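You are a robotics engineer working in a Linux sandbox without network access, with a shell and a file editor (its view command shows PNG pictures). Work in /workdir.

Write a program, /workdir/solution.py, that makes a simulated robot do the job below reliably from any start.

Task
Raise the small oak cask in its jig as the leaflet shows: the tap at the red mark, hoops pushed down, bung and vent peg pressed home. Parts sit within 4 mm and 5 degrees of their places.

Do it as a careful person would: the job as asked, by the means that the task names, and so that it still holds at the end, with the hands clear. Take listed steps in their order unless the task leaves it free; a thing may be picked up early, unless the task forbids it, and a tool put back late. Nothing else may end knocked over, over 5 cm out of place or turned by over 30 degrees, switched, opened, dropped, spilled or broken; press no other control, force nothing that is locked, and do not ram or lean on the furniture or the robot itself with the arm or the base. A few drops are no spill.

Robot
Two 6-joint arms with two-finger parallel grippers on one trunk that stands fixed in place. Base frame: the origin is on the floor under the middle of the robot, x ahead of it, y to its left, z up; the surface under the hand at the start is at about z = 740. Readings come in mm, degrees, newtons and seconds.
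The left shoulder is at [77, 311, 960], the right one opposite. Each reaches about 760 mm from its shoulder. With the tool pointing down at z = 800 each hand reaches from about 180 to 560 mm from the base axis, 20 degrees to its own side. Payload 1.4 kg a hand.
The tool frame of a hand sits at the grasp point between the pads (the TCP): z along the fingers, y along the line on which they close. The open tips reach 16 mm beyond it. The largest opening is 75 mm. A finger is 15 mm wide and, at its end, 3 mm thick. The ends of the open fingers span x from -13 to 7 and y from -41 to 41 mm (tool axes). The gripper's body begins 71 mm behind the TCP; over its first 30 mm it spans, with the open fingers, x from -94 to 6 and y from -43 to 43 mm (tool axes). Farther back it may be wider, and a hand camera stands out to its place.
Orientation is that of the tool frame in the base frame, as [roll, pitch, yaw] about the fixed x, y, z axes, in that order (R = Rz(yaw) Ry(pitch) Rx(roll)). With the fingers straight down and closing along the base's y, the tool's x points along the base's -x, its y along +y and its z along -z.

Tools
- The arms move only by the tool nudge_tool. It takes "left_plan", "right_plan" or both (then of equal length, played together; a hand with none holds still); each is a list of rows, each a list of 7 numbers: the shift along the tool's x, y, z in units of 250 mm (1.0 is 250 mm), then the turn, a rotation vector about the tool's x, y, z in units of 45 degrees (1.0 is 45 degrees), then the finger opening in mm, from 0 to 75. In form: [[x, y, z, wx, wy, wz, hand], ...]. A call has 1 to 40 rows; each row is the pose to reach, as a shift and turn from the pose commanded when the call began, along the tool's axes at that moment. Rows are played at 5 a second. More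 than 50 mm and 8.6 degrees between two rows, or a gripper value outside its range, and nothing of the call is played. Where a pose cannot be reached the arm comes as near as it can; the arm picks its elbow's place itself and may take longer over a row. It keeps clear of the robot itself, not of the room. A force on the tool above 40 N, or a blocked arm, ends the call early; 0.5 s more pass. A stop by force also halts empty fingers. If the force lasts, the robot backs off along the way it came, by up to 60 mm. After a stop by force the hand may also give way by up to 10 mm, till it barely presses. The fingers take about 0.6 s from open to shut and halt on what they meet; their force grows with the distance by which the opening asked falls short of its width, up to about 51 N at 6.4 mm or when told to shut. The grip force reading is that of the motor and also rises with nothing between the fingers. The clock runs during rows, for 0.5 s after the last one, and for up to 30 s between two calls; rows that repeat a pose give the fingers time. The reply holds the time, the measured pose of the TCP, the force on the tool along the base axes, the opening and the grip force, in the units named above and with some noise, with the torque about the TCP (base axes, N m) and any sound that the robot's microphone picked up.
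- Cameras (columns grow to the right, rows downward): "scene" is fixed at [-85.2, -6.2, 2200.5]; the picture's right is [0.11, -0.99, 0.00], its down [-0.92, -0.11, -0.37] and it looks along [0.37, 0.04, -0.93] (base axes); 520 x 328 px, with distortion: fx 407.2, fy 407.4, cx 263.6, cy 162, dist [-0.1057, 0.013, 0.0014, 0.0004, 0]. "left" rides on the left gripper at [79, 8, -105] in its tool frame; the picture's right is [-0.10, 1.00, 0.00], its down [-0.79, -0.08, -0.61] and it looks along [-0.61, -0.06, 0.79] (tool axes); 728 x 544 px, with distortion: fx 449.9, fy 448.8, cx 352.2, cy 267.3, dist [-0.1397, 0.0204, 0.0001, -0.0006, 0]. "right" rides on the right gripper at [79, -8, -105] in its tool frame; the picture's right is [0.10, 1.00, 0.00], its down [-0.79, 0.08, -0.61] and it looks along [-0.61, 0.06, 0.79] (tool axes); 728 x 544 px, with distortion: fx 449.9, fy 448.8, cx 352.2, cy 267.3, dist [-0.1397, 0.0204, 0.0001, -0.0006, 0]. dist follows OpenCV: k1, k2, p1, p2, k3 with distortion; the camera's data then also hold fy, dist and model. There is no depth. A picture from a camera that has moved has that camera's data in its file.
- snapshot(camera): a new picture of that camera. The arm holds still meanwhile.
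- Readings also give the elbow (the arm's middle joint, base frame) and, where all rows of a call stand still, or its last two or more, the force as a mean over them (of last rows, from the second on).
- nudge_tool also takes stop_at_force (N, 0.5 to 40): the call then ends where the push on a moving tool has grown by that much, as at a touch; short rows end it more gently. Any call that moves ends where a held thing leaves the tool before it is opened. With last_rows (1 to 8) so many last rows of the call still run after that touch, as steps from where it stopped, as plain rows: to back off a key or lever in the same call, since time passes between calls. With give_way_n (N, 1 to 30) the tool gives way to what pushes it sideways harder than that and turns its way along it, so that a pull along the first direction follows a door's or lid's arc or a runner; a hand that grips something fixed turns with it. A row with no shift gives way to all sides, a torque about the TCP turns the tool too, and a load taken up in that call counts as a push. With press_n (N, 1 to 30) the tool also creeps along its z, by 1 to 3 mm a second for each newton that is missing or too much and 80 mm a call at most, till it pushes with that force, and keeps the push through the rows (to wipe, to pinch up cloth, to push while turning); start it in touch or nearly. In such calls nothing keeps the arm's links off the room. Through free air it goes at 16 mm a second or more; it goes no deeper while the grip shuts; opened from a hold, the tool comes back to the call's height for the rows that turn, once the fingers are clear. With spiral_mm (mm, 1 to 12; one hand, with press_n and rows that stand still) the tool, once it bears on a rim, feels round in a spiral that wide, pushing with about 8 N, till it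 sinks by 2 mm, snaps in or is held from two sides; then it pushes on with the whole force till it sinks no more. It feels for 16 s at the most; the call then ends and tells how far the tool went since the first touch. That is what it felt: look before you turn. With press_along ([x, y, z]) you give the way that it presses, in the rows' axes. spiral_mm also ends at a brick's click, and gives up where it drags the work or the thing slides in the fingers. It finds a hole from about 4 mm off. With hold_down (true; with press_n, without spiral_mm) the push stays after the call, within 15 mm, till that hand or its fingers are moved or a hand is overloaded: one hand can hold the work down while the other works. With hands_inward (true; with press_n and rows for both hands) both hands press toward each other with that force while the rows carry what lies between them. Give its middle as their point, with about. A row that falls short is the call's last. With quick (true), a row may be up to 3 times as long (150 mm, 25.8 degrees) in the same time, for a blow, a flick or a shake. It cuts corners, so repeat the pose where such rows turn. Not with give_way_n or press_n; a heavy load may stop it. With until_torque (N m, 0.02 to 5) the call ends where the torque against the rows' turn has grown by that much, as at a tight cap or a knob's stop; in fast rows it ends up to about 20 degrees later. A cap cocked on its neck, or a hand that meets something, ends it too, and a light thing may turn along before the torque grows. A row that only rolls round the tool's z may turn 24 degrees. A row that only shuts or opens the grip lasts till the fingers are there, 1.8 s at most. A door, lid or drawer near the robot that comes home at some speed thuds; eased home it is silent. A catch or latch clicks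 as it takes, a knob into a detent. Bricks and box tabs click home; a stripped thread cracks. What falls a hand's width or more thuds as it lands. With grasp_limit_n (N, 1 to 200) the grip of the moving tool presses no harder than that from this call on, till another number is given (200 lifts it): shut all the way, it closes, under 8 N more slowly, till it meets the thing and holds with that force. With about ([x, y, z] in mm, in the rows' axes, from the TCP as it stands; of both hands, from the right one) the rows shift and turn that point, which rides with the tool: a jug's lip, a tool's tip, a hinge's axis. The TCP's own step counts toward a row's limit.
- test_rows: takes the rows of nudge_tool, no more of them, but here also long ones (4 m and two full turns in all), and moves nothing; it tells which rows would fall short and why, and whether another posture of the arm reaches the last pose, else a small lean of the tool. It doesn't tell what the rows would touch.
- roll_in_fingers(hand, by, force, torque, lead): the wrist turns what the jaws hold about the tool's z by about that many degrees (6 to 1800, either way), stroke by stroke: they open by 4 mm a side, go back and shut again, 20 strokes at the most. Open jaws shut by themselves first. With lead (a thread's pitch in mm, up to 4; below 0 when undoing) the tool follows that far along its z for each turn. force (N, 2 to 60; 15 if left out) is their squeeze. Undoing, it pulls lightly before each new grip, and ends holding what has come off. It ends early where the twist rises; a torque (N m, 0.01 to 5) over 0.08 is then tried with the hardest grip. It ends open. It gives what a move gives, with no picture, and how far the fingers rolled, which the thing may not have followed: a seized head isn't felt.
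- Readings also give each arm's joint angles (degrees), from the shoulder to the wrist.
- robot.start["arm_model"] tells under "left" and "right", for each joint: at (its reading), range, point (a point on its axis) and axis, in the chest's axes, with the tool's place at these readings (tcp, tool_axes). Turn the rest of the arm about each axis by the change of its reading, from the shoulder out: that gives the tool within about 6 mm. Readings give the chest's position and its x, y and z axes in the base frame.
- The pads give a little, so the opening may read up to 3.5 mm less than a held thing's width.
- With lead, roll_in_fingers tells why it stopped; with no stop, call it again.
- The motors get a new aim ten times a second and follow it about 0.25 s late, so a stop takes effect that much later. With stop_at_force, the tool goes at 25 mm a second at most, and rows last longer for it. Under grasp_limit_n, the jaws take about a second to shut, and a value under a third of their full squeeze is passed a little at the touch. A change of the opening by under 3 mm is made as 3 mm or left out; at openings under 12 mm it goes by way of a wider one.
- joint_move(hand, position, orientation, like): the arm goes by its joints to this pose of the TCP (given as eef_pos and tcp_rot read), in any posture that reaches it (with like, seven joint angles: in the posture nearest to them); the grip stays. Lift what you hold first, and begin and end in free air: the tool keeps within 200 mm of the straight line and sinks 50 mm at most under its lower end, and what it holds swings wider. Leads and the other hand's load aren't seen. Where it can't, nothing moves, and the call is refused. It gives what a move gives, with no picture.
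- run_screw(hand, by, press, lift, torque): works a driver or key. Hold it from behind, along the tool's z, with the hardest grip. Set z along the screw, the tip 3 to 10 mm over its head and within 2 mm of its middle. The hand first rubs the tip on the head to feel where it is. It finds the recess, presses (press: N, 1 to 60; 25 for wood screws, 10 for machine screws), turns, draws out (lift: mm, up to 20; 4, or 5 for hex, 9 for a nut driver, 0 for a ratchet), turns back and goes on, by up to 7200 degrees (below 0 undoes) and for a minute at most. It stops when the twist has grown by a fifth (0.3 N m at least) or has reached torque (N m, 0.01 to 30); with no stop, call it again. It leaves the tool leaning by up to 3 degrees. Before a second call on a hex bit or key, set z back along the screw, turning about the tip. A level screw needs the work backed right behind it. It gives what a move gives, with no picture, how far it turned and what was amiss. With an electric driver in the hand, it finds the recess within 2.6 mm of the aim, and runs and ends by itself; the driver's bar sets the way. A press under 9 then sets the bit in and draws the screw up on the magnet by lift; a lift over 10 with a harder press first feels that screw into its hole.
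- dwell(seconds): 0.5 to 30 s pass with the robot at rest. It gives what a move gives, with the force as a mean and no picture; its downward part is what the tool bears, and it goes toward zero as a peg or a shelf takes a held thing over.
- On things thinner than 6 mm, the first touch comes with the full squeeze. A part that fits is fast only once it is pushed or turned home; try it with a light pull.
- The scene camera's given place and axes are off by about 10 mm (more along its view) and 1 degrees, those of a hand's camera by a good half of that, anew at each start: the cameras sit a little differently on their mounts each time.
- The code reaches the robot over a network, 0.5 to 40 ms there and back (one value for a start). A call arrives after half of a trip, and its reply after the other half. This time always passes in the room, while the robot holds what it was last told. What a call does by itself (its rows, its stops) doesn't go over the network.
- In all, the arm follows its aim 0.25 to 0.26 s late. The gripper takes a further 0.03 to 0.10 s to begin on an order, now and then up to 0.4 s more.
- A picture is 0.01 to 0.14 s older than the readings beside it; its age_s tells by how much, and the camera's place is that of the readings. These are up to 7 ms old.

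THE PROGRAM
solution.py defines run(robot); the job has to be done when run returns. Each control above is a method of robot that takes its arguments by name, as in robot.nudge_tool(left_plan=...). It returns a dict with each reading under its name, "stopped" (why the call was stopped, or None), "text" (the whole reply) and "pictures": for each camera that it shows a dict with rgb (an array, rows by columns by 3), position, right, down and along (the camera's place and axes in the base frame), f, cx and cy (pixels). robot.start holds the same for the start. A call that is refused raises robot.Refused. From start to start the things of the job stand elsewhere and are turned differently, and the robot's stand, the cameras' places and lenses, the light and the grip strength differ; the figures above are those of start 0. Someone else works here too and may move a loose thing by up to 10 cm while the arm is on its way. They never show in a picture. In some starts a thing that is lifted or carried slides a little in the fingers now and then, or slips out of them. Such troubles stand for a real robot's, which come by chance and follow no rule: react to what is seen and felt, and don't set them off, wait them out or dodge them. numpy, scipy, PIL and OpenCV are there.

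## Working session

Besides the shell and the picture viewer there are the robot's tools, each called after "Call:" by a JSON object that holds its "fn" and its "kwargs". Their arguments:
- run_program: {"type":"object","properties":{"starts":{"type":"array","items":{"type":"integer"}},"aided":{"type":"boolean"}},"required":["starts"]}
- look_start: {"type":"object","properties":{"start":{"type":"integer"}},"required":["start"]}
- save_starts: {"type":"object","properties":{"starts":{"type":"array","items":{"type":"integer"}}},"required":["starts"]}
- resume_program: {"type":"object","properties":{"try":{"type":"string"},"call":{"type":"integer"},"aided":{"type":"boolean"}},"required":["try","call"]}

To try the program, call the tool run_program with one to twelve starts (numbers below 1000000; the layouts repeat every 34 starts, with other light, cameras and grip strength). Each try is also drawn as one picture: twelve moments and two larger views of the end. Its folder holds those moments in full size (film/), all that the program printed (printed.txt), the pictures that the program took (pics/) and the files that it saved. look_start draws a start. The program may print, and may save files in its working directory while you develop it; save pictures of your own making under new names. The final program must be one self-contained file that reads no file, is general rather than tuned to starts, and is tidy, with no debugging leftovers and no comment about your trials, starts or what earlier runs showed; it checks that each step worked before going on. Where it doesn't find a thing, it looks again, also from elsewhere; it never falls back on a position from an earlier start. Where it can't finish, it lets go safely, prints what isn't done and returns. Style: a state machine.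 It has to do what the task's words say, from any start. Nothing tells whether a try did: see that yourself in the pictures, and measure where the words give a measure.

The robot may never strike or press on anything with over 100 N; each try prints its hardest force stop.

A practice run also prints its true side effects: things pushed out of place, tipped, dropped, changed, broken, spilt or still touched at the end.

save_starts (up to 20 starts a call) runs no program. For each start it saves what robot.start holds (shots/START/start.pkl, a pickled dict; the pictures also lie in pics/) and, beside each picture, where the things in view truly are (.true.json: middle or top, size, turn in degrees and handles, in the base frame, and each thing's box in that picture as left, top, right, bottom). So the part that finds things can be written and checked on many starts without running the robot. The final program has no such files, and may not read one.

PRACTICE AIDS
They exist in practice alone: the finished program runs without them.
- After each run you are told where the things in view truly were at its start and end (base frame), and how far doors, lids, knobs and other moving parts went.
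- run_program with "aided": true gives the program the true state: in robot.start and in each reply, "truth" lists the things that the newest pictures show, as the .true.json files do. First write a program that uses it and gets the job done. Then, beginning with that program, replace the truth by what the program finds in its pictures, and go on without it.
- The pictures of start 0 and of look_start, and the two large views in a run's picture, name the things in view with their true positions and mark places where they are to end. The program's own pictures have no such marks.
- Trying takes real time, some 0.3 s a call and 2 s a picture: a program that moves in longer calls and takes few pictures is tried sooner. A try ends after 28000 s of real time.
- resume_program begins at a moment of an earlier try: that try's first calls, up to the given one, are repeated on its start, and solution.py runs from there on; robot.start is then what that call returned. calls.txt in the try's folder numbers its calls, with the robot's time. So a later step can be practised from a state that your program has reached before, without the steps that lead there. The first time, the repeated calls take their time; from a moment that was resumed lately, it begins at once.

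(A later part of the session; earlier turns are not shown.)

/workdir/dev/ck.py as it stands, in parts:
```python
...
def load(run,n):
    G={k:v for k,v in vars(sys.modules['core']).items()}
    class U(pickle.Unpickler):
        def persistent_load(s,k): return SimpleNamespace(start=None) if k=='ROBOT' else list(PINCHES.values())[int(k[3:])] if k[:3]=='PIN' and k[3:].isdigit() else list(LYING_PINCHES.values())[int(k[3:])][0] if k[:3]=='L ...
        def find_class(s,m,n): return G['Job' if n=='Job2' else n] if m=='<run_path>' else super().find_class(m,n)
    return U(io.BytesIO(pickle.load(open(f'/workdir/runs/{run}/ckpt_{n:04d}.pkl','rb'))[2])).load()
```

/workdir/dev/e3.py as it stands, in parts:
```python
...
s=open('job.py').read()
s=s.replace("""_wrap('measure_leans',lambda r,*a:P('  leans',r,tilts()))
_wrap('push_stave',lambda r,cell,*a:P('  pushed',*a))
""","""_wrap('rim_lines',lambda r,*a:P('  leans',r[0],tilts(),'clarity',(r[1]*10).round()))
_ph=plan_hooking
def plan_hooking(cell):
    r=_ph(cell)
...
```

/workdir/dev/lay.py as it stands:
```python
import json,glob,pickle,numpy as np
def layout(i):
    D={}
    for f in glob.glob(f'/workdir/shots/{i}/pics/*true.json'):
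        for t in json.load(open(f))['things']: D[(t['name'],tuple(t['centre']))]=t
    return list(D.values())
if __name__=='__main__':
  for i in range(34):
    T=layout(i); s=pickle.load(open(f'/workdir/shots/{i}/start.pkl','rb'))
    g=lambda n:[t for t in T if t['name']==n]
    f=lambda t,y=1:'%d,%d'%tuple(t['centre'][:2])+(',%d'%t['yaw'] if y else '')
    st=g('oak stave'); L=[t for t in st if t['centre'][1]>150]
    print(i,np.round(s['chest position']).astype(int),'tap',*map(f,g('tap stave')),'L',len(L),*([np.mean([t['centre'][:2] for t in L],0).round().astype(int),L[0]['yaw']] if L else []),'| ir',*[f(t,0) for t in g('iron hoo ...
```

```bash
cd /workdir/dev; cat src/89_search.py src/90_job.py; cat t42.py; cat ck.py
```

```text
# ---------------------------------------------------------------- finding a lost part

SEATED, FLAT, PROPPED = [1.5, 1.5, 1.5, 1, 1, 2], [5, 5, 1, 1, 1, 6], [5, 5, 6, 7, 7, 6]


def follow_stand(cell, views, stand):
    """Checks that a rack or the tray is where it was, or finds where it has been moved with all that sits in it."""
    seats = {body: inv(stand.pose) @ body.pose for body in cell.group(stand)}

    def put(at):
        for body, seat in seats.items():
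            body.pose = at @ seat

    moved = candidates(views, stand.shape, heading(stand.pose[:, 0]) + np.arange(-60, 61, 4), stand.pose[:2, 3], (130, 130), 4)
    trials = [(0, stand.pose)]
    for at in [stand.pose] + [at for at, _ in moved]:
        put(at)
        result = refine(cell, views, stand, [4, 4, 0.3, 0.08, 0.08, 3], [body for body in seats if body is not stand])
        trials.append((seen(result) * (result.share + np.mean(result.riders)), stand.pose))
    put(max(trials, key=lambda trial: trial[0])[1])
    cell.refound = stand


def fallen(views, body, middle, reach, count):
    """Guesses at where a part lies, on the table or propped on something low, each with its doubt."""
    guesses = []
    for roll, pitch in FALLEN.get(body.shape, [(0, 0)]):
        rest = resting(body.shape, roll, pitch)
        yaws, turns = (range(0, 180, 6), [0, 180]) if pitch else ([0], range(0, 180, 36) if body.shape is BOTTOM else [0])
        for at, _ in candidates(views, body.shape, yaws, middle[:2], reach, count, rest):
            for each in at @ inv(rest) @ turn(2, turns) @ rest:
                guesses += [(each, FLAT), (raised(each, 7), PROPPED)]
    return guesses


def recognise(cell, views, body, likely, guesses, favourite=None):
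    """Gives a part the pose that fits best, starting from likely poses and mere guesses. Returns whether it is seen."""
    best, least = None, 0.0
    starts = [(at, sigma, True) for at in likely for sigma in (SEATED, PROPPED)] + [(*guess, False) for guess in guesses]
    with cell.without(body):
        for at, sigma, is_likely in starts:
            trial = Body(body.name, body.shape, at)
            result = refine(cell, views, trial, sigma, pivot=inv(at) @ shift(*trial.centre()))
            merit = result.overall - 0.03 * (sigma is PROPPED) + 0.1 * (at is favourite and sigma is SEATED)
            astray = apply(trial.pose, body.shape.corners)[:, 2].min() < TABLE - 5 or off_table(trial.centre())
            known = any(norm(other.centre() - trial.centre()) < 6 for other in cell.bodies.values())
            clash = not is_likely and clearance(cell, trial, trial.pose[None])[0] < -6
            if seen(result) and result.overall > 0.55 and merit > least and not (astray or known or clash):
                best, least = trial.pose, merit
    body.pose = body.pose if best is None else best
    return best is not None


def look_over(cell, spots):
    """Pictures of some spots from above."""
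    views = []
    for arm in sorted(cell.arms.values(), key=lambda arm: -arm.tool()[2, 3]):
        cell.park(arm)
    with cell.wary():
        for arm in cell.arms.values():
            views += filter(None, (look_down(cell, arm, spot) for spot in spots if cell.nearest(spot) is arm))
            cell.park(arm)
    return views


def mask_likes(cell, views, body):
    """Covers in some views the known things that look like a part."""
    likes = [other for other in cell.bodies.values() if other is not body and other.shape in (STAVE, TAP_STAVE, body.shape)]
    for view in views:
        view.cover(apply(other.pose, other.shape.corners) for other in likes)


def look_closely(cell, body):
    """Pictures of a part from two sides."""
    arm, views = cell.nearest(body.centre()), []
    for along in 3 * ring(1, 0, 4, heading(body.centre() - arm.kinematics.base) + 45)[:2]:
        if watch(cell, arm, apply(body.pose, body.shape.skin()[:16]), [body], along=along, elevation=(35, 65)):
            views.append(cell.look(arm))
    return views


def search(cell, body, stand, origin):
    """Finds a part again: where it was last, back at its origin or in its berth, moved along with its stand, or fallen."""
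    middle, earlier, views = body.centre(), [body.pose], []
    if stand is None and body.berth:
        earlier.append(origin)
        stand, origin = body.berth[0], body.berth[0].pose @ body.berth[1]
    rounds = [(middle + ring(80, 0, 3), (middle, (200, 200))), (middle + ring(220, 0, 6, 30), (middle, (380, 380))),
              ([np.array(spot) for sweep in SWEEPS for spots in sweep.values() for spot in spots], WHOLE_TABLE)]
    for spots, region in rounds:
        body.pose, body.stand = origin, stand
        views += look_over(cell, spots)
        if stand not in (None, cell.bodies["jig"]):
            follow_stand(cell, views, stand)
        origin = body.pose
        mask_likes(cell, views, body)
        if recognise(cell, views, body, [origin, *earlier], fallen(views, body, *region, 3), origin):
            if norm(body.centre() - apply(origin, body.shape.middle)) < 6 and tilt(inv(origin) @ body.pose) < 6:
                return
            body.stand = None
            views += look_closely(cell, body)
            if recognise(cell, views, body, [body.pose], fallen(views, body, body.centre(), (30, 30), 1)):
                return
    raise Trouble(f"the {body.name} cannot be found")


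# ---------------------------------------------------------------- the job

PLACERS = {"first iron hoop": lay_in_jig, "bottom": lay_in_jig, "copper hoop": fit_copper_hoop,
           "second iron hoop": fit_top_hoop, "head": set_head, "bung": insert_plug, "peg": insert_plug}
PATIENCE = 7


class Job:
    """The state machine. Each state is a method that does one step and returns the next state.

    survey -> choose -> [arrange | hand_over] -> fetch -> place -> [inspect | press] -> choose ... -> finish
    A trouble leads to recover, and from there back to the step, to search, or in the end to give_up.
    """

    def __init__(self, robot):
        self.cell = Cell(robot)
        self.surveyed, self.move, self.origins = False, None, {}
        self.fewest, self.setbacks, self.trouble = np.inf, 0, None

    def run(self, state):
        while state:
            try:
                state = state()
            except Exception as trouble:
                self.trouble, self.setbacks = trouble, self.setbacks + 1
                print(f"{state.__name__}: {trouble}")
                state = self.recover if self.setbacks < PATIENCE else self.give_up

    def remaining(self):
        """The parts that are not in place yet, in the leaflet's order."""
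        parts = [self.cell.bodies[name] for name in SEATS]
        return [part for part in parts[:2] + self.cell.staves() + parts[2:] if part.stand is not self.cell.bodies["jig"]]

    def carrying(self):
        """The move whose arm has the part in its fingers, if any."""
        moves = filter(None, [self.move, self.move and self.move.lifting])
        return next((move for move in moves if move.arm.held), None)

    def survey(self):
        with self.cell.wary():
            survey(self.cell)
        self.surveyed = True
        return self.choose

    def choose(self):
        cell, parts, self.move, self.origins = self.cell, self.remaining(), None, {}
        if len(parts) < self.fewest:
            self.fewest, self.setbacks = len(parts), 0
        if not parts:
            return self.finish
        self.move = plan_move(cell, parts[0], entries(cell, parts[0])) if parts[0].name in SEATS else StavePlanner(cell).first_move()
        if self.move is None:
            raise Trouble(f"no arm can put the {parts[0].name} in its place")
        body = self.move.body
        self.origins[body], cell.snapped = (body.stand, body.pose), False
        if not ready(self.move.lifting or self.move):
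            return self.arrange
        if in_hole(cell, body):
            return self.press
        return self.hand_over if self.move.lifting else self.fetch

    def arrange(self):
        """Turns, shifts or shoves a part that cannot be taken as it lies."""
        cell, body = self.cell, self.move.body
        self.setbacks += 1
        if self.setbacks > PATIENCE:
            raise Trouble(f"the {body.name} cannot be brought within reach")
        turning = body.shape is BOTTOM and plan_turn(cell, body, entries(cell, body))
        if turning:
            square_up(cell, turning)
            return self.choose
        shifting = plan_shift(cell, self.move.lifting or self.move)
        if shifting:
            self.move = shifting
            return self.fetch
        if body.centre()[2] < TABLE + 50:
            shove(cell, body)
        return self.search

    def hand_over(self):
        """Has the other arm pick up a lying stave and hold it out upright."""
        if not self.carrying():
            pick(self.cell, self.move.lifting)
        offer(self.cell, self.move)
        return self.fetch

    def fetch(self):
        pick(self.cell, self.move)
        return self.place

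    def place(self):
        cell, body, jig = self.cell, self.move.body, self.cell.bodies["jig"]
        if self.move.spots is not None:
            lay_down(cell, self.move, self.move.spots)
            return self.choose
        if body.name not in SEATS:
            clear, body.stand = stand_in_slot(cell, self.move), jig
            return self.choose if clear and self.remaining()[0].shape is not COPPER else self.inspect
        PLACERS[body.name](cell, self.move)
        if body.shape in (BUNG, PEG):
            return self.press if self.move.arm.held else self.choose
        body.stand = jig
        return self.choose

    def inspect(self):
        """Looks whether all staves in the jig still stand, and how they lean."""
        carrying = self.carrying()
        if carrying:
            self.cell.park(carrying.arm)
        missing = measure_leans(self.cell)
        if not missing:
            return self.place if carrying else self.choose
        if carrying:
            set_aside(self.cell, carrying)
        self.origins = {stave: (stave.stand, stave.pose) for stave in missing}
        return self.search

    def press(self):
        if not self.move.arm.held:
            grasp(self.cell, self.move)
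        press_home(self.cell, self.move)
        self.move.body.stand = self.cell.bodies["jig"]
        return self.choose

    def recover(self):
        """Lifts the hands clear and decides where to go on. A plug in its hole stays there, as it would lift the head."""
        if not self.surveyed:
            return self.survey
        for arm in self.cell.arms.values():
            if arm.held and in_hole(self.cell, arm.held):
                let_go(arm, self.move.pinch)
            back_off(arm)
        carrying = self.carrying()
        if carrying is None:
            return self.search
        if self.setbacks % 3 == 0:
            set_aside(self.cell, carrying)
            return self.search
        if carrying is not self.move:
            return self.hand_over
        return self.inspect if carrying.body.shape is COPPER else self.place

    def search(self):
        """Finds the parts that may have left the origins noted for them."""
        for body, origin in list(self.origins.items()):
            last = body.pose
            try:
                search(self.cell, body, *origin)
            except Exception:
                body.pose, body.stand = last, None
                raise
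            if is_home(self.cell, body) and not in_hole(self.cell, body):
                body.stand = self.cell.bodies["jig"]
            del self.origins[body]
        return self.choose

    def finish(self):
        """Takes both hands clear of the work."""
        for arm in sorted(self.cell.arms.values(), key=lambda arm: -arm.tool()[2, 3]):
            with suppress(Exception):
                self.cell.park(arm)

    def give_up(self):
        if self.carrying():
            with suppress(Exception):
                set_aside(self.cell, self.carrying())
        undone = ", ".join(part.name for part in self.remaining()) if self.surveyed else "all parts"
        print(f"Giving up: {self.trouble}. Not in place: {undone}.")
        return self.finish


def run(robot):
    job = Job(robot)
    job.run(job.survey)
from fake import *
import fake
for i in map(int,sys.argv[1:]):
    cell=world(i); B=cell.bodies; jig=B['jig']; out=[]; t=time.time(); jig.pose=on_table(490 if jig.pose[0,3]<525 else 540,90)
    for a in cell.arms.values(): cell.park(a)
    def eyes(m,marks,planned,*a):
        return 'W' if watch(cell,cell.other(m.arm),marks,[m.body],planned,*a) else 'noW'
    def one(n):
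        b=B[n]; m=plan_move(cell,b,entries(cell,b))
        if not ready(m) and b.shape is BOTTOM:
            tm=plan_turn(cell,b,entries(cell,b)); out.append('turn' if tm else 'NOTURN')
            if tm: b.pose=b.pose@tm.grasp@inv(tm.hold); m=plan_move(cell,b,entries(cell,b))
        if not ready(m): out.append('NOT-READY:'+n+str(m and round(m.cost)))
        else:
            m.arm.expect=m.pinch.width
            try:
                pick(cell,m); tg=bring(cell,m,entries(cell,b)); w=''
                if n not in ('first iron hoop','bottom'):
                    marks=apply(tg,np.r_[ring(b.shape.half[0]+2,1,8),ring(b.shape.half[0]+2,12,8)])
                    w=eyes(m,marks,[m.arm.q,m.arm.calibration.solve(raised(tg,-10)@inv(m.arm.grip))[0]],m.arm.tool()[:3,1],(25,65))
                let_go(m.arm,m.pinch); out.append('%s:%s%.0f%s'%(n[:3],m.arm.hand[0],m.cost,w))
            except Trouble as e: out.append('TROUBLE %s %s'%(n,e)); m.arm.take(None)
        b.pose=jig.pose@shift(0,0,SEATS[n])@turn(2,90); b.stand=jig
    one('first iron hoop'); one('bottom')
    try:
        while any(s.stand is not jig for s in cell.staves()):
            m=StavePlanner(cell).first_move(); arm=m.arm; pick(cell,m); stave=m.body
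            seat, way = jig.pose @ SLOTS[m.slot], way_in(cell, m.slot)
            stations = seat @ shift(*np.array([way * [1.5, 1.5, 1], way, [6, 0, 27], [0, 0, 0]]).T)
            planned, room = arm.calibration.solve(stations @ within_reach(arm, stations[1:], FOOT) @ inv(arm.grip))
            first = 0 if room[0] > 8 and arm.gaps(planned[:1], skip=[cell.other(arm)])[0] > 6 else 1
            go(cell, arm, planned[first])
            marks = np.r_[apply(stave.pose, [(62, y, z) for y in (-17, 17) for z in (0, 5, 60, 135)]),apply(seat, [(66, y, 22) for y in (-25, 0, 25)]), apply(jig.pose, ring(100, 14, 4, 45))]
            w=eyes(m,marks,planned[first:],1.5*arm.tool()[:3,1])
            arm.slide(stations[3]@within_reach(arm, stations[2:], FOOT)@inv(arm.grip)); let_go(arm,m.pinch); stave.pose=seat; stave.stand=jig
            out.append('%s%d%s'%(arm.hand[0],m.slot,'' if w=='W' else '!'))
    except Trouble as e: out.append('FAIL '+str(e))
    for n in ('copper hoop','second iron hoop','head','bung','peg') if 'FAIL' not in out[-1] else (): one(n)
    print(i,' '.join(out),round(time.time()-t),flush=True)
from off import *
import io
def load(run,n):
    G={k:v for k,v in vars(sys.modules['core']).items()}
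    class U(pickle.Unpickler):
        def persistent_load(s,k): return SimpleNamespace(start=None) if k=='ROBOT' else list(PINCHES.values())[int(k[3:])] if k[:3]=='PIN' and k[3:].isdigit() else list(LYING_PINCHES.values())[int(k[3:])][0] if k[:3]=='LIE' else G['Job' if k=='Job2' else k]
        def find_class(s,m,n): return G['Job' if n=='Job2' else n] if m=='<run_path>' else super().find_class(m,n)
    return U(io.BytesIO(pickle.load(open(f'/workdir/runs/{run}/ckpt_{n:04d}.pkl','rb'))[2])).load()
```

```bash
cd /workdir/dev; cat world.py; echo ------; cat fake.py; echo -----; cat core.py; echo ----; cat build.py; echo ----; cat ed.py; ls /workdir/shots | head -50 | tr '\n' ' '
```

```text
from core import *
from lay import layout
JIGS=pickle.load(open('/workdir/dev/jigs.pkl','rb'))
def world(i):
    T=layout(i); cell=Cell(SimpleNamespace(start=pickle.load(open(f'/workdir/shots/{i}/start.pkl','rb'))))
    g=lambda n:[t for t in T if t['name']==n]
    j=JIGS[i][:2] if i not in (3,12) else (485,85)
    cell.add('jig',JIG,on_table(*j)); pass
    for k,t in enumerate(sorted(g('iron hoop'),key=lambda t:t['centre'][1])): cell.add('iron %d'%(k+1),IRON,on_table(*t['centre'][:2]))
    for n,m,s in (('copper','copper hoop',COPPER),('bottom','cask bottom',BOTTOM),('head','cask head',HEAD)):
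        t=g(m)[0]; cell.add(n,s,on_table(*t['centre'][:2],t['yaw']))
    t=g('rubber bung')[0]; tr=cell.add('tray',TRAY,on_table(*t['centre'][:2],t['yaw']+90,7)@inv(TRAY_SEATS['bung']))
    cell.add('bung',BUNG,tr.pose@TRAY_SEATS['bung']); cell.add('peg',PEG,tr.pose@TRAY_SEATS['peg'])
    L=[t for t in g('oak stave') if t['centre'][1]>150]; R=[t for t in g('oak stave') if t['centre'][1]<150]
    for n,S in (('rack 1',R),('rack 2',L)):
        yaw=S[0]['yaw']; c=np.mean([t['centre'][:2] for t in S],0)
        at=on_table(*c,yaw)@shift(-26*(5-len(S)),-1,0); cell.add(n,RACK,at)
        for k in range(5): cell.add(f'{n} stave {k}',TAP_STAVE if (n,k)==('rack 1',0) else STAVE,at@SOCKETS[k]).stand=cell.bodies[n]
    cell.leaflet.pose=on_table(max(740,j[0]+250),0)@turn(1,12); cell.leaflet.shape=Shape().box(0,200,j[1]-230,j[1]+200,-20,330,'unknown',False)
    for a in cell.arms.values(): a.q=np.array([18.0*(1 if a.hand=='left' else -1),-25,112,55,0,0])
    return cell
def lean(G): return np.degrees(np.arctan2(-G[2,0]*-1,-G[2,2]))
if __name__=='__main__':
  for i in range(34):
    cell=world(i); J=cell.bodies['jig'].pose; B=cell.bodies; out=[]; t=time.time()
    def go(n,targets):
        m=plan_move(cell,B[n],PINCHES[B[n].shape],targets)
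        out.append('%s:%s'%(n,'--' if m is None else '%s%d(%.1f)'%(m.arm.hand[0],lean(m.grasp).round(),m.cost))); B[n].pose=targets[0]
    go('iron 1',J@shift(0,0,14)@AROUND); go('bottom',J@shift(0,0,28)@turn(2,[90,-90]))
    for k,s in enumerate(cell.staves()): s.pose=J@shift(0,0,14)@turn(2,36*k)
    go('copper',J@shift(0,0,162)@AROUND); B['copper'].pose=J@shift(0,0,104)
    go('iron 2',J@shift(0,0,160)@AROUND); B['iron 2'].pose=J@shift(0,0,144)
    go('head',J@shift(0,0,155)@AROUND); go('bung',J@shift(0,0,163)@AROUND); go('peg',J@shift(0,0,178)@AROUND)
    print(i,' '.join(out),round(time.time()-t,1))
------
"""dry run: a robot that follows its commands exactly; no pictures"""
import world as W, core, sys, numpy as np, time
from core import *
G=core.__dict__
class Fake:
    def __init__(s,cell): s.cell=cell; s.clock=0; s.start=cell.robot.start
def send(self,commands,opening=None,**o):
    if opening is not None: self.opening=float(np.clip(opening,0,75))
    self.command=np.array(commands[-1]); self.q=self.command-self.sag; self.cell.robot.clock+=0.5+0.2*len(commands)
    self.width=self.opening if self.opening>1 else getattr(self,'expect',0); self.carry()
Arm.shut=lambda s,w,o=0,squeeze=200:s.send([s.command]*5,o)
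G["PEEK"]=lambda *a:None
Arm.send=send; Arm.deflection=lambda s,f,p,q:np.zeros(6)
from collections import defaultdict
def look(cell,arm): cell.robot.clock+=1.2; return SimpleNamespace(astray=False)
Cell.look=look
G['locate']=lambda *a,**k:True
G['align']=lambda *a,**k:None
_bear=G['bear']
G['bear']=lambda arm,t,f,*a,**k:_bear(arm,raised(t,-3*(f[0]<0)),f,*a,**k)
_pick=G['pick']
def pick(cell,m): m.arm.expect=m.pinch.width; _pick(cell,m)
G['pick']=pick
def world(i):
    cell=W.world(i); cell.robot=Fake(cell)
    for a in cell.arms.values(): a.command=a.q.copy()
    for o,n in (('iron 1','first iron hoop'),('iron 2','second iron hoop'),('copper','copper hoop')):
        cell.bodies[n]=cell.bodies.pop(o); cell.bodies[n].name=n
    for n in ('bung','peg'): cell.bodies[n].stand=cell.bodies['tray']
    return cell
if __name__=='__main__':
  for i in map(int,sys.argv[1:]):
    cell=world(i); jig=cell.bodies['jig']; B=cell.bodies; t=time.time(); out=[]
    B['first iron hoop'].pose=jig.pose@shift(0,0,15); B['bottom'].pose=jig.pose@shift(0,0,29)@turn(2,90); B['bottom'].stand=B['first iron hoop'].stand=jig
    try:
        while any(s.stand is not jig for s in cell.staves()):
            m=StavePlanner(cell).first_move(); out.append('%s%s%d>%d'%(m.arm.hand[0],'fst'[STAVE_PINCHES.index(m.pinch)],np.degrees(np.arccos(-m.grasp[2,2])).round(),m.slot))
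            pick(cell,m); stand_in_slot(cell,m.arm,m.pinch,m.slot)
    except Trouble as e: out.append('FAIL '+str(e))
    print(i,' '.join(out),round(cell.robot.clock),round(time.time()-t),flush=True)
-----
"""dev: load the source parts into this namespace"""
import glob as _g, os as _o, pickle, sys, time
for _f in sorted(_g.glob('/workdir/dev/src/*.py')):
    if not _o.path.basename(_f).startswith('99'): exec(compile(open(_f).read(),_f,'exec'))
np.set_printoptions(precision=2,suppress=True,linewidth=220)
sys.path.insert(0,'/workdir/dev')
from sheet import sheet, gam
def overlay(view,bodies,scene,scale=1,crop=None,g=0.7,meas=True):
    im=gam(view.rgb[:,:,::-1],g); im=cv2.resize(im,None,fx=scale,fy=scale,interpolation=cv2.INTER_CUBIC); P=[]
    for b in bodies:
        e=expect(view,b,scene)
        if len(e.points)<2: continue
        measure(e,5); w=shares(e.offset,e.strength,1.2).sum(1); P.append(e.pixels)
        for p,ww,f in zip(e.pixels,w,e.firm):
            c=((0,255,0) if f else (255,200,0)) if ww>0.5 else ((255,0,255) if f else (0,0,255))
            cv2.circle(im,tuple((((p+0.5)*scale-0.5)*16).round().astype(int)),int(12*max(1,scale/2)),c,-1,cv2.LINE_AA,4)
    if crop and P:
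        c=(np.concatenate(P).min(0)+np.concatenate(P).max(0))/2*scale
        x0=int(np.clip(c[0]-crop[0]/2,0,max(0,im.shape[1]-crop[0]))); y0=int(np.clip(c[1]-crop[1]/2,0,max(0,im.shape[0]-crop[1])))
        im=im[y0:y0+crop[1],x0:x0+crop[0]]
    return im
----
import glob,sys,os
parts=[f for f in sorted(glob.glob('/workdir/dev/src/*.py'))]
s=''.join(open(f).read() for f in parts)
for x in sys.argv[1:]: s+='\n\n'+open('/workdir/dev/'+x).read()
compile(s,'solution.py','exec'); open('/workdir/solution.py','w').write(s); print(len(s.splitlines()),'lines')
----
import re
def sub(f,a,b,n=1):
    s=open('/workdir/dev/src/'+f).read(); assert s.count(a)>=1,(f,a)
    if n: assert s.count(a)==n,(f,a,s.count(a))
    open('/workdir/dev/src/'+f,'w').write(s.replace(a,b))
def cut(f,start,end,new=''):
    s=open('/workdir/dev/src/'+f).read(); i=s.index(start); j=s.index(end,i+1) if end else len(s)
    open('/workdir/dev/src/'+f,'w').write(s[:i]+new+s[j:])
def app(f,t): open('/workdir/dev/src/'+f,'a').write(t)
0 1 10 11 12 13 14 15 16 17 18 19 2 20 21 22 23 24 25 26 27 28 29 3 30 31 32 33 4 5 6 7 8 9 
```

```bash
cd /workdir/dev; cat dbg.py; echo ------; cat job.py; echo ------; cat st.sh; cat lg.sh
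```

```text
# ---- practice only
import pickle as _pk, time as _tm, sys as _sys, traceback as _tb
np.set_printoptions(precision=1,suppress=True,linewidth=200)
DBG=SimpleNamespace(snaps=0,calls=0,fits=[],truth={},t0=_tm.time(),clock=0,log=[])
SHAPES={k:v for k,v in list(globals().items()) if isinstance(v,Shape)}
_LOG=open('log.txt','w')
def P(*a):
    print('[%d %ds %ds]'%(DBG.calls,DBG.clock,_tm.process_time()),*[('%.2f'%x if isinstance(x,(float,np.floating)) else x) for x in a],file=_LOG,flush=True)
class Rec:
    def __init__(s,r): s._r=r; s.start=r.start; s.Refused=r.Refused; [p.__setitem__('id','000_'+c) for c,p in (r.start.get('pictures') or {}).items()]; DBG.truth=r.start.get('truth',[])
    def __getattr__(s,n):
        f=getattr(s._r,n)
        def g(**k):
            r=f(**k); DBG.calls+=1; DBG.clock=r.get('clock',DBG.clock)
            for c,p in (r.get('pictures') or {}).items(): p['id']='%03d_%s'%(DBG.calls,c); p['k']=DBG.snaps; DBG.snaps+=1
            if r.get('truth'): DBG.truth=r['truth']
            if r.get('stopped') or any(w in r['text'] for w in ('short','heard')): P('REPLY',n,r.get('stopped'),[l for l in r['text'].split('\n') if 'short' in l or not l.startswith(('left','right','chest','clock','stop'))])
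            if 'clock' in r and 'left_eef_pos' in r: DBG.last=r
            return r
        return g
_vinit=View.__init__
def _vi(s,picture,at,hand=None):
    _vinit(s,picture,at,hand); s.meta={k:v for k,v in picture.items() if k!='rgb'}
View.__init__=_vi
def _sh(sh):
    for k,v in SHAPES.items():
        if v is sh: return k
    return ('raw',sh.planes,sh.kinds,sh.tubes,sh.edges,sh.corners)
_fit=fit
def fit(views,bodies,scene,loose,coarse=()):
    ids={}; B=[]
    def ref(b):
        if b not in ids: ids[b]=len(B); B.append([b,b.pose.copy()])
        return ids[b]
    rec=dict(call=DBG.calls,by=_sys._getframe(1).f_code.co_name,views=[(v.meta,v.pose.copy(),v.hand,[ref(b) for b in scene(v)]) for v in views],bodies=[ref(b) for b in bodies])
    key=lambda t:('v',views.index(t)) if isinstance(t,View) else ('b',ref(t))
    rec['loose']=[([key(t) for t in l.seats if not isinstance(t,View) or t in views],l.sigma,l.frame,l in coarse) for l in loose]
    r=_fit(views,bodies,scene,loose,coarse)
    rec['B']=[(b.name,_sh(b.shape),p,b.pose.copy()) for b,p in B]; rec['after']=[v.pose.copy() for v in views]; rec['res']=[vars(r[b]) for b in bodies]
    DBG.fits.append(rec)
    if rec['by'] not in QUIET: P(' fit#%d'%(len(DBG.fits)-1),rec['by'],[v.meta['id'] for v in views][:3],' '.join('%s %.2f/%.2f/%d'%(b.name,r[b].share,r[b].faint,r[b].count) for b in bodies if r[b].count),*[l.state*l.sigma for l in loose[:4]])
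    return r
QUIET={'sight_fingers','sight_jig','refine'}
def guarded(f):
    def run(robot):
        try: f(Rec(robot))
        except BaseException as e: _tb.print_exc(file=_LOG); _LOG.flush(); print('CRASH',repr(e))
        _pk.dump((DBG.fits,DBG.log,DBG.snaps),open('fits.pkl','wb'))
    return run
import io as _io, glob as _gl
def _glob_ids():
    G={k:v for k,v in globals().items() if isinstance(v,(Shape,Pinch,type)) and not k.startswith('_') and getattr(v,'__module__',None)==Shape.__module__}
    G.update({'PIN%d'%i:p for i,p in enumerate(PINCHES.values())}); G.update({'LIE%d'%i:p[0] for i,p in enumerate(LYING_PINCHES.values()) if i>1}); return G
def ckpt(tag,obj,robot):
    G={id(v):k for k,v in _glob_ids().items()}
    class K(_pk.Pickler):
        def persistent_id(s,o): return 'ROBOT' if o is robot else G.get(id(o))
    f=_io.BytesIO(); K(f).dump(obj)
    key=(round(DBG.last['clock'],1),tuple(np.round(DBG.last['left_eef_pos'],1)),tuple(np.round(DBG.last['right_eef_pos'],1)))
    _pk.dump((key,DBG.calls,f.getvalue()),open('ckpt_%04d.pkl'%DBG.calls,'wb')); P('CKPT',tag)
def restore(robot):
    st=robot.start
    if not st.get('clock'): return None
    G=_glob_ids(); best=None
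    for f in _gl.glob('/workdir/runs/*/ckpt_*.pkl'):
        key,calls,data=_pk.load(open(f,'rb')); d=abs(key[0]-st['clock'])/20+norm(np.subtract(key[1],st['left_eef_pos']))+norm(np.subtract(key[2],st['right_eef_pos']))
        if best is None or d<best[0]: best=(d,f,calls,data)
    class U(_pk.Unpickler):
        def persistent_load(s,k): return robot if k=='ROBOT' else G[k]
    DBG.calls=best[2]; DBG.last=st; P('RESUME',best[1],best[0]); return U(_io.BytesIO(best[3])).load()
def truth(name,near=None):
    T=[t for t in DBG.truth if name in t['name']]
    return T if near is None else min(T,key=lambda t:norm(np.subtract(t['centre'],near)),default=None)
def ut(T): return untwist(T)

def _wrap(name,after):
    f=globals()[name]
    def g(*a,**k):
        r=f(*a,**k); after(r,*a,**k); return r
    globals()[name]=g
_off=offset
def _rel(b):
    c=DBG.cell; J=c.bodies['jig'].pose
    if b.shape in (STAVE,TAP_STAVE):
        k=int(norm(apply(J@SLOTS,[FOOT])[:,0]-apply(b.pose,FOOT)).argmin()); return k,_off(J@SLOTS[k],b,FOOT),ut(inv(J@SLOTS[k])@b.pose)[3:]
    T=inv(J)@b.pose; return T[:3,3],np.degrees(T[:2,2]),round(float(heading(T[:,0])),1)
_wrap('bear',lambda r,arm,target,force,point=(0,0,0),*a,**k: P('  bear',np.array(force,float),'->',*_rel(arm.held),'w',arm.width))
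_wrap('steer',lambda r,arm,target,point=(0,0,0),*a,**k: P('  steer',_off(target,arm.held,point)))
_wrap('locate',lambda r,cell,views,anchors,body,*a,**k: P('  locate',body.name,r and '%.2f/%.2f/%d'%(r.share,r.faint,r.count),*(_rel(body) if norm(body.pose[:2,3]-cell.bodies['jig'].pose[:2,3])<60 else ())))
_wrap('reach_for',lambda r,cell,m: P('  reached',m.body.name,m.arm.hand,'lean %d'%np.degrees(np.arccos(-m.grasp[2,2])).round(),'skew %d'%untwist(m.grasp@inv(m.hold))[5].round(),'err',apply(m.arm.tool(),[0,0,12])-apply(m.body.pose@m.grasp,[0,0,12])))
_wrap('pick',lambda r,cell,m: P('  picked',m.body.name,m.arm.hand,'w',m.arm.width,'q',m.arm.q))
_wrap('watch',lambda r,cell,arm,points,*a,**k: P('  watch from',(arm.tool()@arm.calibration.mount())[:3,3]-points.mean(0)))
_ease=Arm.ease
def _e(s,T,step=4.0,force=None,point=(0,0,0),fade=8,tremor=1.8):
    q0=s.q.copy(); _ease(s,T,step,force,point,fade,tremor)
    DBG.log.append(('ease',DBG.calls,s.hand,q0,s.solve(np.reshape(T,(-1,4,4))[-1])[0],s.q.copy(),s.command.copy(),s.held and s.held.name,force,fade,tremor,s.sag.copy(),s.force.copy()))
Arm.ease=_e
_play=Arm.play
def _p(s,Q):
    A=np.r_[[s.q],Q]; lead=s.lead(Q[-1]).copy(); _play(s,Q); DBG.log.append(('play',s.hand,A[-4:],s.q.copy(),lead,s.held and s.held.name))
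Arm.play=_p
------
DBG.n=('',)
def tr(*n):
    return ' '.join('%s%s/%s'%(t['name'].split()[0],tuple(int(x) for x in t['centre']),t['tilt']) for t in DBG.truth if any(k in t['name'] for k in n))
def tilts():
    d={int(round(((t['yaw']+90)%360)/36))%10:t['tilt'] for t in DBG.truth if 'stave' in t['name'] and norm(np.subtract(t['centre'][:2],DBG.cell.bodies['jig'].pose[:2,3]))<90}
    return ''.join(str(min(9,int(d[k]))) if k in d else '-' for k in range(10))
def tnear(b):
    t=truth(b.name.split()[-1] if b.name in SEATS else 'stave',b.centre()); return t and (t['name'],(np.array(t['centre'])-b.centre()).round(),t['yaw'],t['tilt'])
_wrap('rim_lines',lambda r,*a:P('  leans',r[0],tilts(),'clarity',(r[1]*10).round()))
_ph=plan_hooking
def plan_hooking(cell):
    r=_ph(cell)
    if _sys._getframe(1).f_code.co_name=='fit_copper_hoop': P('  hooking slot %.1f'%((r[0]-180)%360/36),*r[1:])
    return r
_wrap('hoop_heights',lambda r,cell,v,h:P('  heights',r,tnear(h)))
_wrap("recognise",lambda r,cell,v,b,l,g,*a:P('  recognise',r,len(v),len(g),b.centre(),'tilt',tilt(b.pose),'z',b.pose[:3,2],'x',b.pose[:3,0],tnear(b)))
_wrap('follow_stand',lambda r,cell,v,b:P('  stand',b.name,b.pose[:2,3],heading(b.pose[:,0])))
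_wrap('lay_down',lambda r,cell,m,*a:P('  laid down',m.body.centre(),tnear(m.body)))
_wrap('shove',lambda r,cell,b:P('  shoved to',b.centre(),tnear(b)))
_sh0=Arm.shut
def _s(s,*a,**k): _sh0(s,*a,**k); P('  shut',s.width)
Arm.shut=_s
_th=Arm.thrust
def _t(s,T,f,p): _th(s,T,f,p); P('  thrust',f[2],s.held and _rel(s.held),s.cell.snapped,s.force)
Arm.thrust=_t
_wrap('work_in',lambda r,arm,*a:P('  work_in',r))
HOOK={}; FIRST='choose'
class Job2(Job):
    def run(s,state):
        while state:
            n=state.__name__; m=s.move
            if n=='choose':
                s.cell.note(s.cell.robot.dwell(seconds=0.5)); ckpt('choose',s,s.cell.robot)
                if m: P('DONE',m.body.name,m.body.stand and m.body.stand.name,tnear(m.body),tilts())
                if 'choose' in HOOK and HOOK['choose'](s): return
            elif n=='fetch': P('STATE fetch',m.body.name,m.arm.hand,'pinch',STAVE_PINCHES.index(m.pinch) if m.pinch in STAVE_PINCHES else '','lean %d'%np.degrees(np.arccos(-m.grasp[2,2])).round(),'from',slot_of(s.cell,m.body),'slot',getattr(m,'slot',''))
            elif n!='place': P('STATE',n)
            try:
                if n in HOOK and n!='choose': HOOK[n](s)
                state=state()
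            except Exception as t:
                s.trouble,s.setbacks=t,s.setbacks+1
                P('TROUBLE',n,s.setbacks,repr(t))
                if not isinstance(t,Trouble): _tb.print_exc(file=_LOG); _LOG.flush()
                state=s.recover if s.setbacks<PATIENCE else s.give_up
        P('END',[p.name for p in s.remaining()] if s.surveyed else 'unsurveyed'); print('END left',len(s.remaining()) if s.surveyed else 'all','clock',DBG.clock)
@guarded
def run(robot):
    job=restore(robot)
    if isinstance(job,Cell):
        cell,job=job,Job2(robot); job.cell=cell; cell.snapped=False; job.surveyed=True; cell.fences=[f for f in cell.fences if f is not getattr(cell,'unseen',0)]
        for b in cell.bodies.values(): b.__dict__.setdefault('stand',None)
    job=job or Job2(robot); DBG.cell=job.cell; job.origins={}
    job.run(getattr(job,FIRST) if job.surveyed else job.survey)
------
#!/bin/bash
# st.sh run : troubles and states other than the plain ones
for r in "$@"; do echo == $r; grep -E "STATE|TROUBLE|END|thrust|REPLY|recognise|stand |shoved|laid|leans|hooking" /workdir/runs/$r/log.txt | grep -v -E "STATE (fetch|recover|survey|finish|press)" | sed -E 's/^\[([0-9]+) [0-9]+s [0-9]+s\] +/\1 /; s/(first|second) rack stave [0-9]/st/g; s/ +/ /g; s/\[ /[/g; s/ \]/]/g; s/array//g' | cut -c1-170; done
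#!/bin/bash
# lg.sh run from to : compact log between call numbers
awk -v a=$2 -v b=$3 '{n=substr($1,2)+0; if(n>=a&&n<=b)print}' /workdir/runs/$1/log.txt | grep -v -E "${4:- fit#|CKPT}" | sed -E 's/^\[([0-9]+) [0-9]+s [0-9]+s\] +/\1 /; s/(first|second) rack stave [0-9]/st/g; s/ +/ /g; s/\[ /[/g; s/ \]/]/g' | cut -c1-${5:-150}
```

```bash
cd /workdir/dev; ls /workdir/runs | tail -12 | tr '\n' ' '; echo; for r in /workdir/runs/050*; do echo $r $(ls $r | grep ckpt | head -8 | tr '\n' ' '); done; cat lay.py; python - <<'E'
from lay import layout
import pickle
J=pickle.load(open('jigs.pkl','rb'))
for i in range(34):
    T=layout(i); o=[]
    for n in ('cask bottom','cask head','copper hoop','iron hoop','rubber bung'):
        o+=['%s(%d,%d%s)'%(n.split()[-1][:3] if n[:4]=='cask' else n[:3],t['centre'][0],t['centre'][1],',%d'%t['yaw'] if 'bott' in n else '') for t in T if t['name']==n]
    print(i,'jig(%d,%d)'%tuple(J[i][:2]),*o)
E
```

```text
048_start41 048_start47 048_start55 049_start0 050_start37 050_start38 050_start40 050_start42 050_start46 050_start51 050_start52 050_start64 
/workdir/runs/050_start37 ckpt_0060.pkl ckpt_0087.pkl ckpt_0102.pkl ckpt_0133.pkl ckpt_0166.pkl ckpt_0198.pkl ckpt_0233.pkl ckpt_0264.pkl
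/workdir/runs/050_start38 ckpt_0061.pkl ckpt_0092.pkl ckpt_0113.pkl ckpt_0144.pkl ckpt_0173.pkl ckpt_0203.pkl ckpt_0218.pkl ckpt_0247.pkl
/workdir/runs/050_start40 ckpt_0061.pkl ckpt_0090.pkl ckpt_0120.pkl ckpt_0135.pkl ckpt_0166.pkl ckpt_0198.pkl ckpt_0230.pkl ckpt_0260.pkl
/workdir/runs/050_start42 ckpt_0062.pkl ckpt_0087.pkl ckpt_0101.pkl ckpt_0115.pkl ckpt_0129.pkl
/workdir/runs/050_start46 ckpt_0060.pkl ckpt_0085.pkl ckpt_0100.pkl ckpt_0130.pkl ckpt_0162.pkl ckpt_0195.pkl ckpt_0233.pkl ckpt_0266.pkl
/workdir/runs/050_start51 ckpt_0061.pkl ckpt_0087.pkl ckpt_0116.pkl ckpt_0130.pkl ckpt_0160.pkl ckpt_0190.pkl ckpt_0203.pkl ckpt_0235.pkl
/workdir/runs/050_start52 ckpt_0060.pkl ckpt_0088.pkl ckpt_0119.pkl ckpt_0150.pkl ckpt_0180.pkl ckpt_0194.pkl ckpt_0224.pkl ckpt_0255.pkl
/workdir/runs/050_start64 ckpt_0061.pkl ckpt_0086.pkl ckpt_0114.pkl ckpt_0130.pkl ckpt_0164.pkl ckpt_0202.pkl ckpt_0235.pkl ckpt_0278.pkl
import json,glob,pickle,numpy as np
def layout(i):
    D={}
    for f in glob.glob(f'/workdir/shots/{i}/pics/*true.json'):
        for t in json.load(open(f))['things']: D[(t['name'],tuple(t['centre']))]=t
    return list(D.values())
if __name__=='__main__':
  for i in range(34):
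    T=layout(i); s=pickle.load(open(f'/workdir/shots/{i}/start.pkl','rb'))
    g=lambda n:[t for t in T if t['name']==n]
    f=lambda t,y=1:'%d,%d'%tuple(t['centre'][:2])+(',%d'%t['yaw'] if y else '')
    st=g('oak stave'); L=[t for t in st if t['centre'][1]>150]
    print(i,np.round(s['chest position']).astype(int),'tap',*map(f,g('tap stave')),'L',len(L),*([np.mean([t['centre'][:2] for t in L],0).round().astype(int),L[0]['yaw']] if L else []),'| ir',*[f(t,0) for t in g('iron hoop')],'bo',*map(f,g('cask bottom')),'he',*[f(t,0) for t in g('cask head')],'cu',*[f(t,0) for t in g('copper hoop')],'bu',*map(f,g('rubber bung')),set(t['name'] for t in T)-{'tap stave','oak stave','iron hoop','cask bottom','cask head','copper hoop','rubber bung'} or '')
0 jig(506,95) bot(641,84,-83) hea(581,-72) cop(702,-276) iro(601,271) iro(625,475) rub(505,-397)
1 jig(483,92) bot(657,61,-71) hea(658,-85) cop(682,-282) iro(588,255) iro(714,426) rub(487,-424)
2 jig(533,90) bot(705,111,-88) hea(649,-74) cop(606,-267) iro(606,277) iro(588,530) rub(440,-395)
3 jig(452,19) bot(654,70,-86) hea(626,-105) cop(638,-269) iro(628,291) iro(638,482) rub(601,-411)
4 jig(527,135) bot(711,91,-86) hea(578,-63) cop(648,-214) iro(668,310) iro(571,543) rub(427,-378)
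5 jig(479,65) bot(655,110,-91) hea(567,-63) cop(649,-265) iro(634,276) iro(646,491) rub(383,-389)
6 jig(540,87) bot(687,49,-90) hea(680,-96) cop(761,-291) iro(671,297) iro(647,472) rub(521,-414)
7 jig(459,95) bot(639,74,-105) hea(604,-117) cop(678,-308) iro(594,295) iro(680,494) rub(472,-407)
8 jig(593,77) bot(742,24,-89) hea(724,-130) cop(748,-306) iro(691,303) iro(773,503) rub(459,-405)
9 jig(507,81) bot(640,76,-71) hea(638,-88) cop(716,-269) iro(616,297) iro(633,496) rub(569,-423)
10 jig(473,126) bot(637,83,-86) hea(583,-98) cop(712,-281) iro(619,292) iro(632,511) rub(393,-448)
11 jig(483,68) bot(653,78,-94) hea(607,-106) cop(678,-292) iro(634,236) iro(738,435) rub(411,-448)
12 jig(454,51) bot(634,43,-88) hea(571,-90) cop(658,-305) iro(623,254) iro(566,528) rub(349,-419)
13 jig(480,84) bot(638,22,-95) hea(620,-110) cop(611,-272) iro(629,256) iro(597,479) rub(388,-300)
14 jig(522,59) bot(646,72,-91) hea(592,-75) cop(575,-271) iro(635,286) iro(690,451) rub(355,-424)
15 jig(543,56) bot(687,94,-76) hea(615,-78) cop(738,-290) iro(674,265) iro(666,477) rub(444,-367)
16 jig(488,123) bot(649,58,-89) hea(642,-104) cop(656,-313) iro(629,244) iro(739,440) rub(351,-360)
17 jig(536,158) bot(695,138,-98) hea(572,-70) cop(734,-255) iro(630,367) iro(686,549) rub(471,-304)
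18 jig(546,64) bot(701,63,-91) hea(646,-89) cop(708,-285) iro(590,255) iro(603,499) rub(521,-433)
19 jig(483,98) bot(656,133,-96) hea(624,-84) cop(707,-283) iro(656,314) iro(620,465) rub(550,-435)
20 jig(533,66) bot(691,66,-100) hea(660,-104) cop(694,-267) iro(686,316) iro(697,489) rub(574,-392)
21 jig(549,167) bot(704,79,-100) hea(617,-67) cop(655,-221) iro(641,329) iro(659,551) rub(428,-350)
22 jig(473,74) bot(640,120,-99) hea(592,-83) cop(693,-283) iro(634,287) iro(691,461) rub(451,-420)
23 jig(536,92) bot(686,88,-76) hea(693,-83) cop(744,-287) iro(612,267) iro(681,509) rub(462,-374)
24 jig(462,96) bot(655,82,-95) hea(595,-72) cop(666,-290) iro(640,295) iro(684,487) rub(472,-380)
25 jig(512,72) bot(657,30,-93) hea(620,-108) cop(637,-271) iro(625,264) iro(552,462) rub(477,-459)
26 jig(477,105) bot(635,125,-95) hea(554,-75) cop(577,-268) iro(642,281) iro(656,471) rub(366,-401)
27 jig(543,125) bot(694,46,-95) hea(681,-96) cop(747,-260) iro(657,291) iro(665,479) rub(532,-338)
28 jig(503,119) bot(644,140,-88) hea(627,-71) cop(667,-261) iro(601,322) iro(667,520) rub(364,-373)
29 jig(500,86) bot(635,77,-84) hea(613,-107) cop(654,-304) iro(630,305) iro(680,467) rub(469,-425)
30 jig(508,132) bot(645,100,-86) hea(637,-122) cop(668,-284) iro(597,286) iro(641,471) rub(380,-393)
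31 jig(503,87) bot(636,59,-82) hea(574,-117) cop(694,-296) iro(635,288) iro(649,465) rub(498,-338)
32 jig(479,83) bot(649,46,-104) hea(622,-98) cop(693,-272) iro(636,242) iro(677,435) rub(413,-357)
33 jig(497,113) bot(638,59,-74) hea(633,-120) cop(613,-275) iro(627,263) iro(687,437) rub(404,-377)
```

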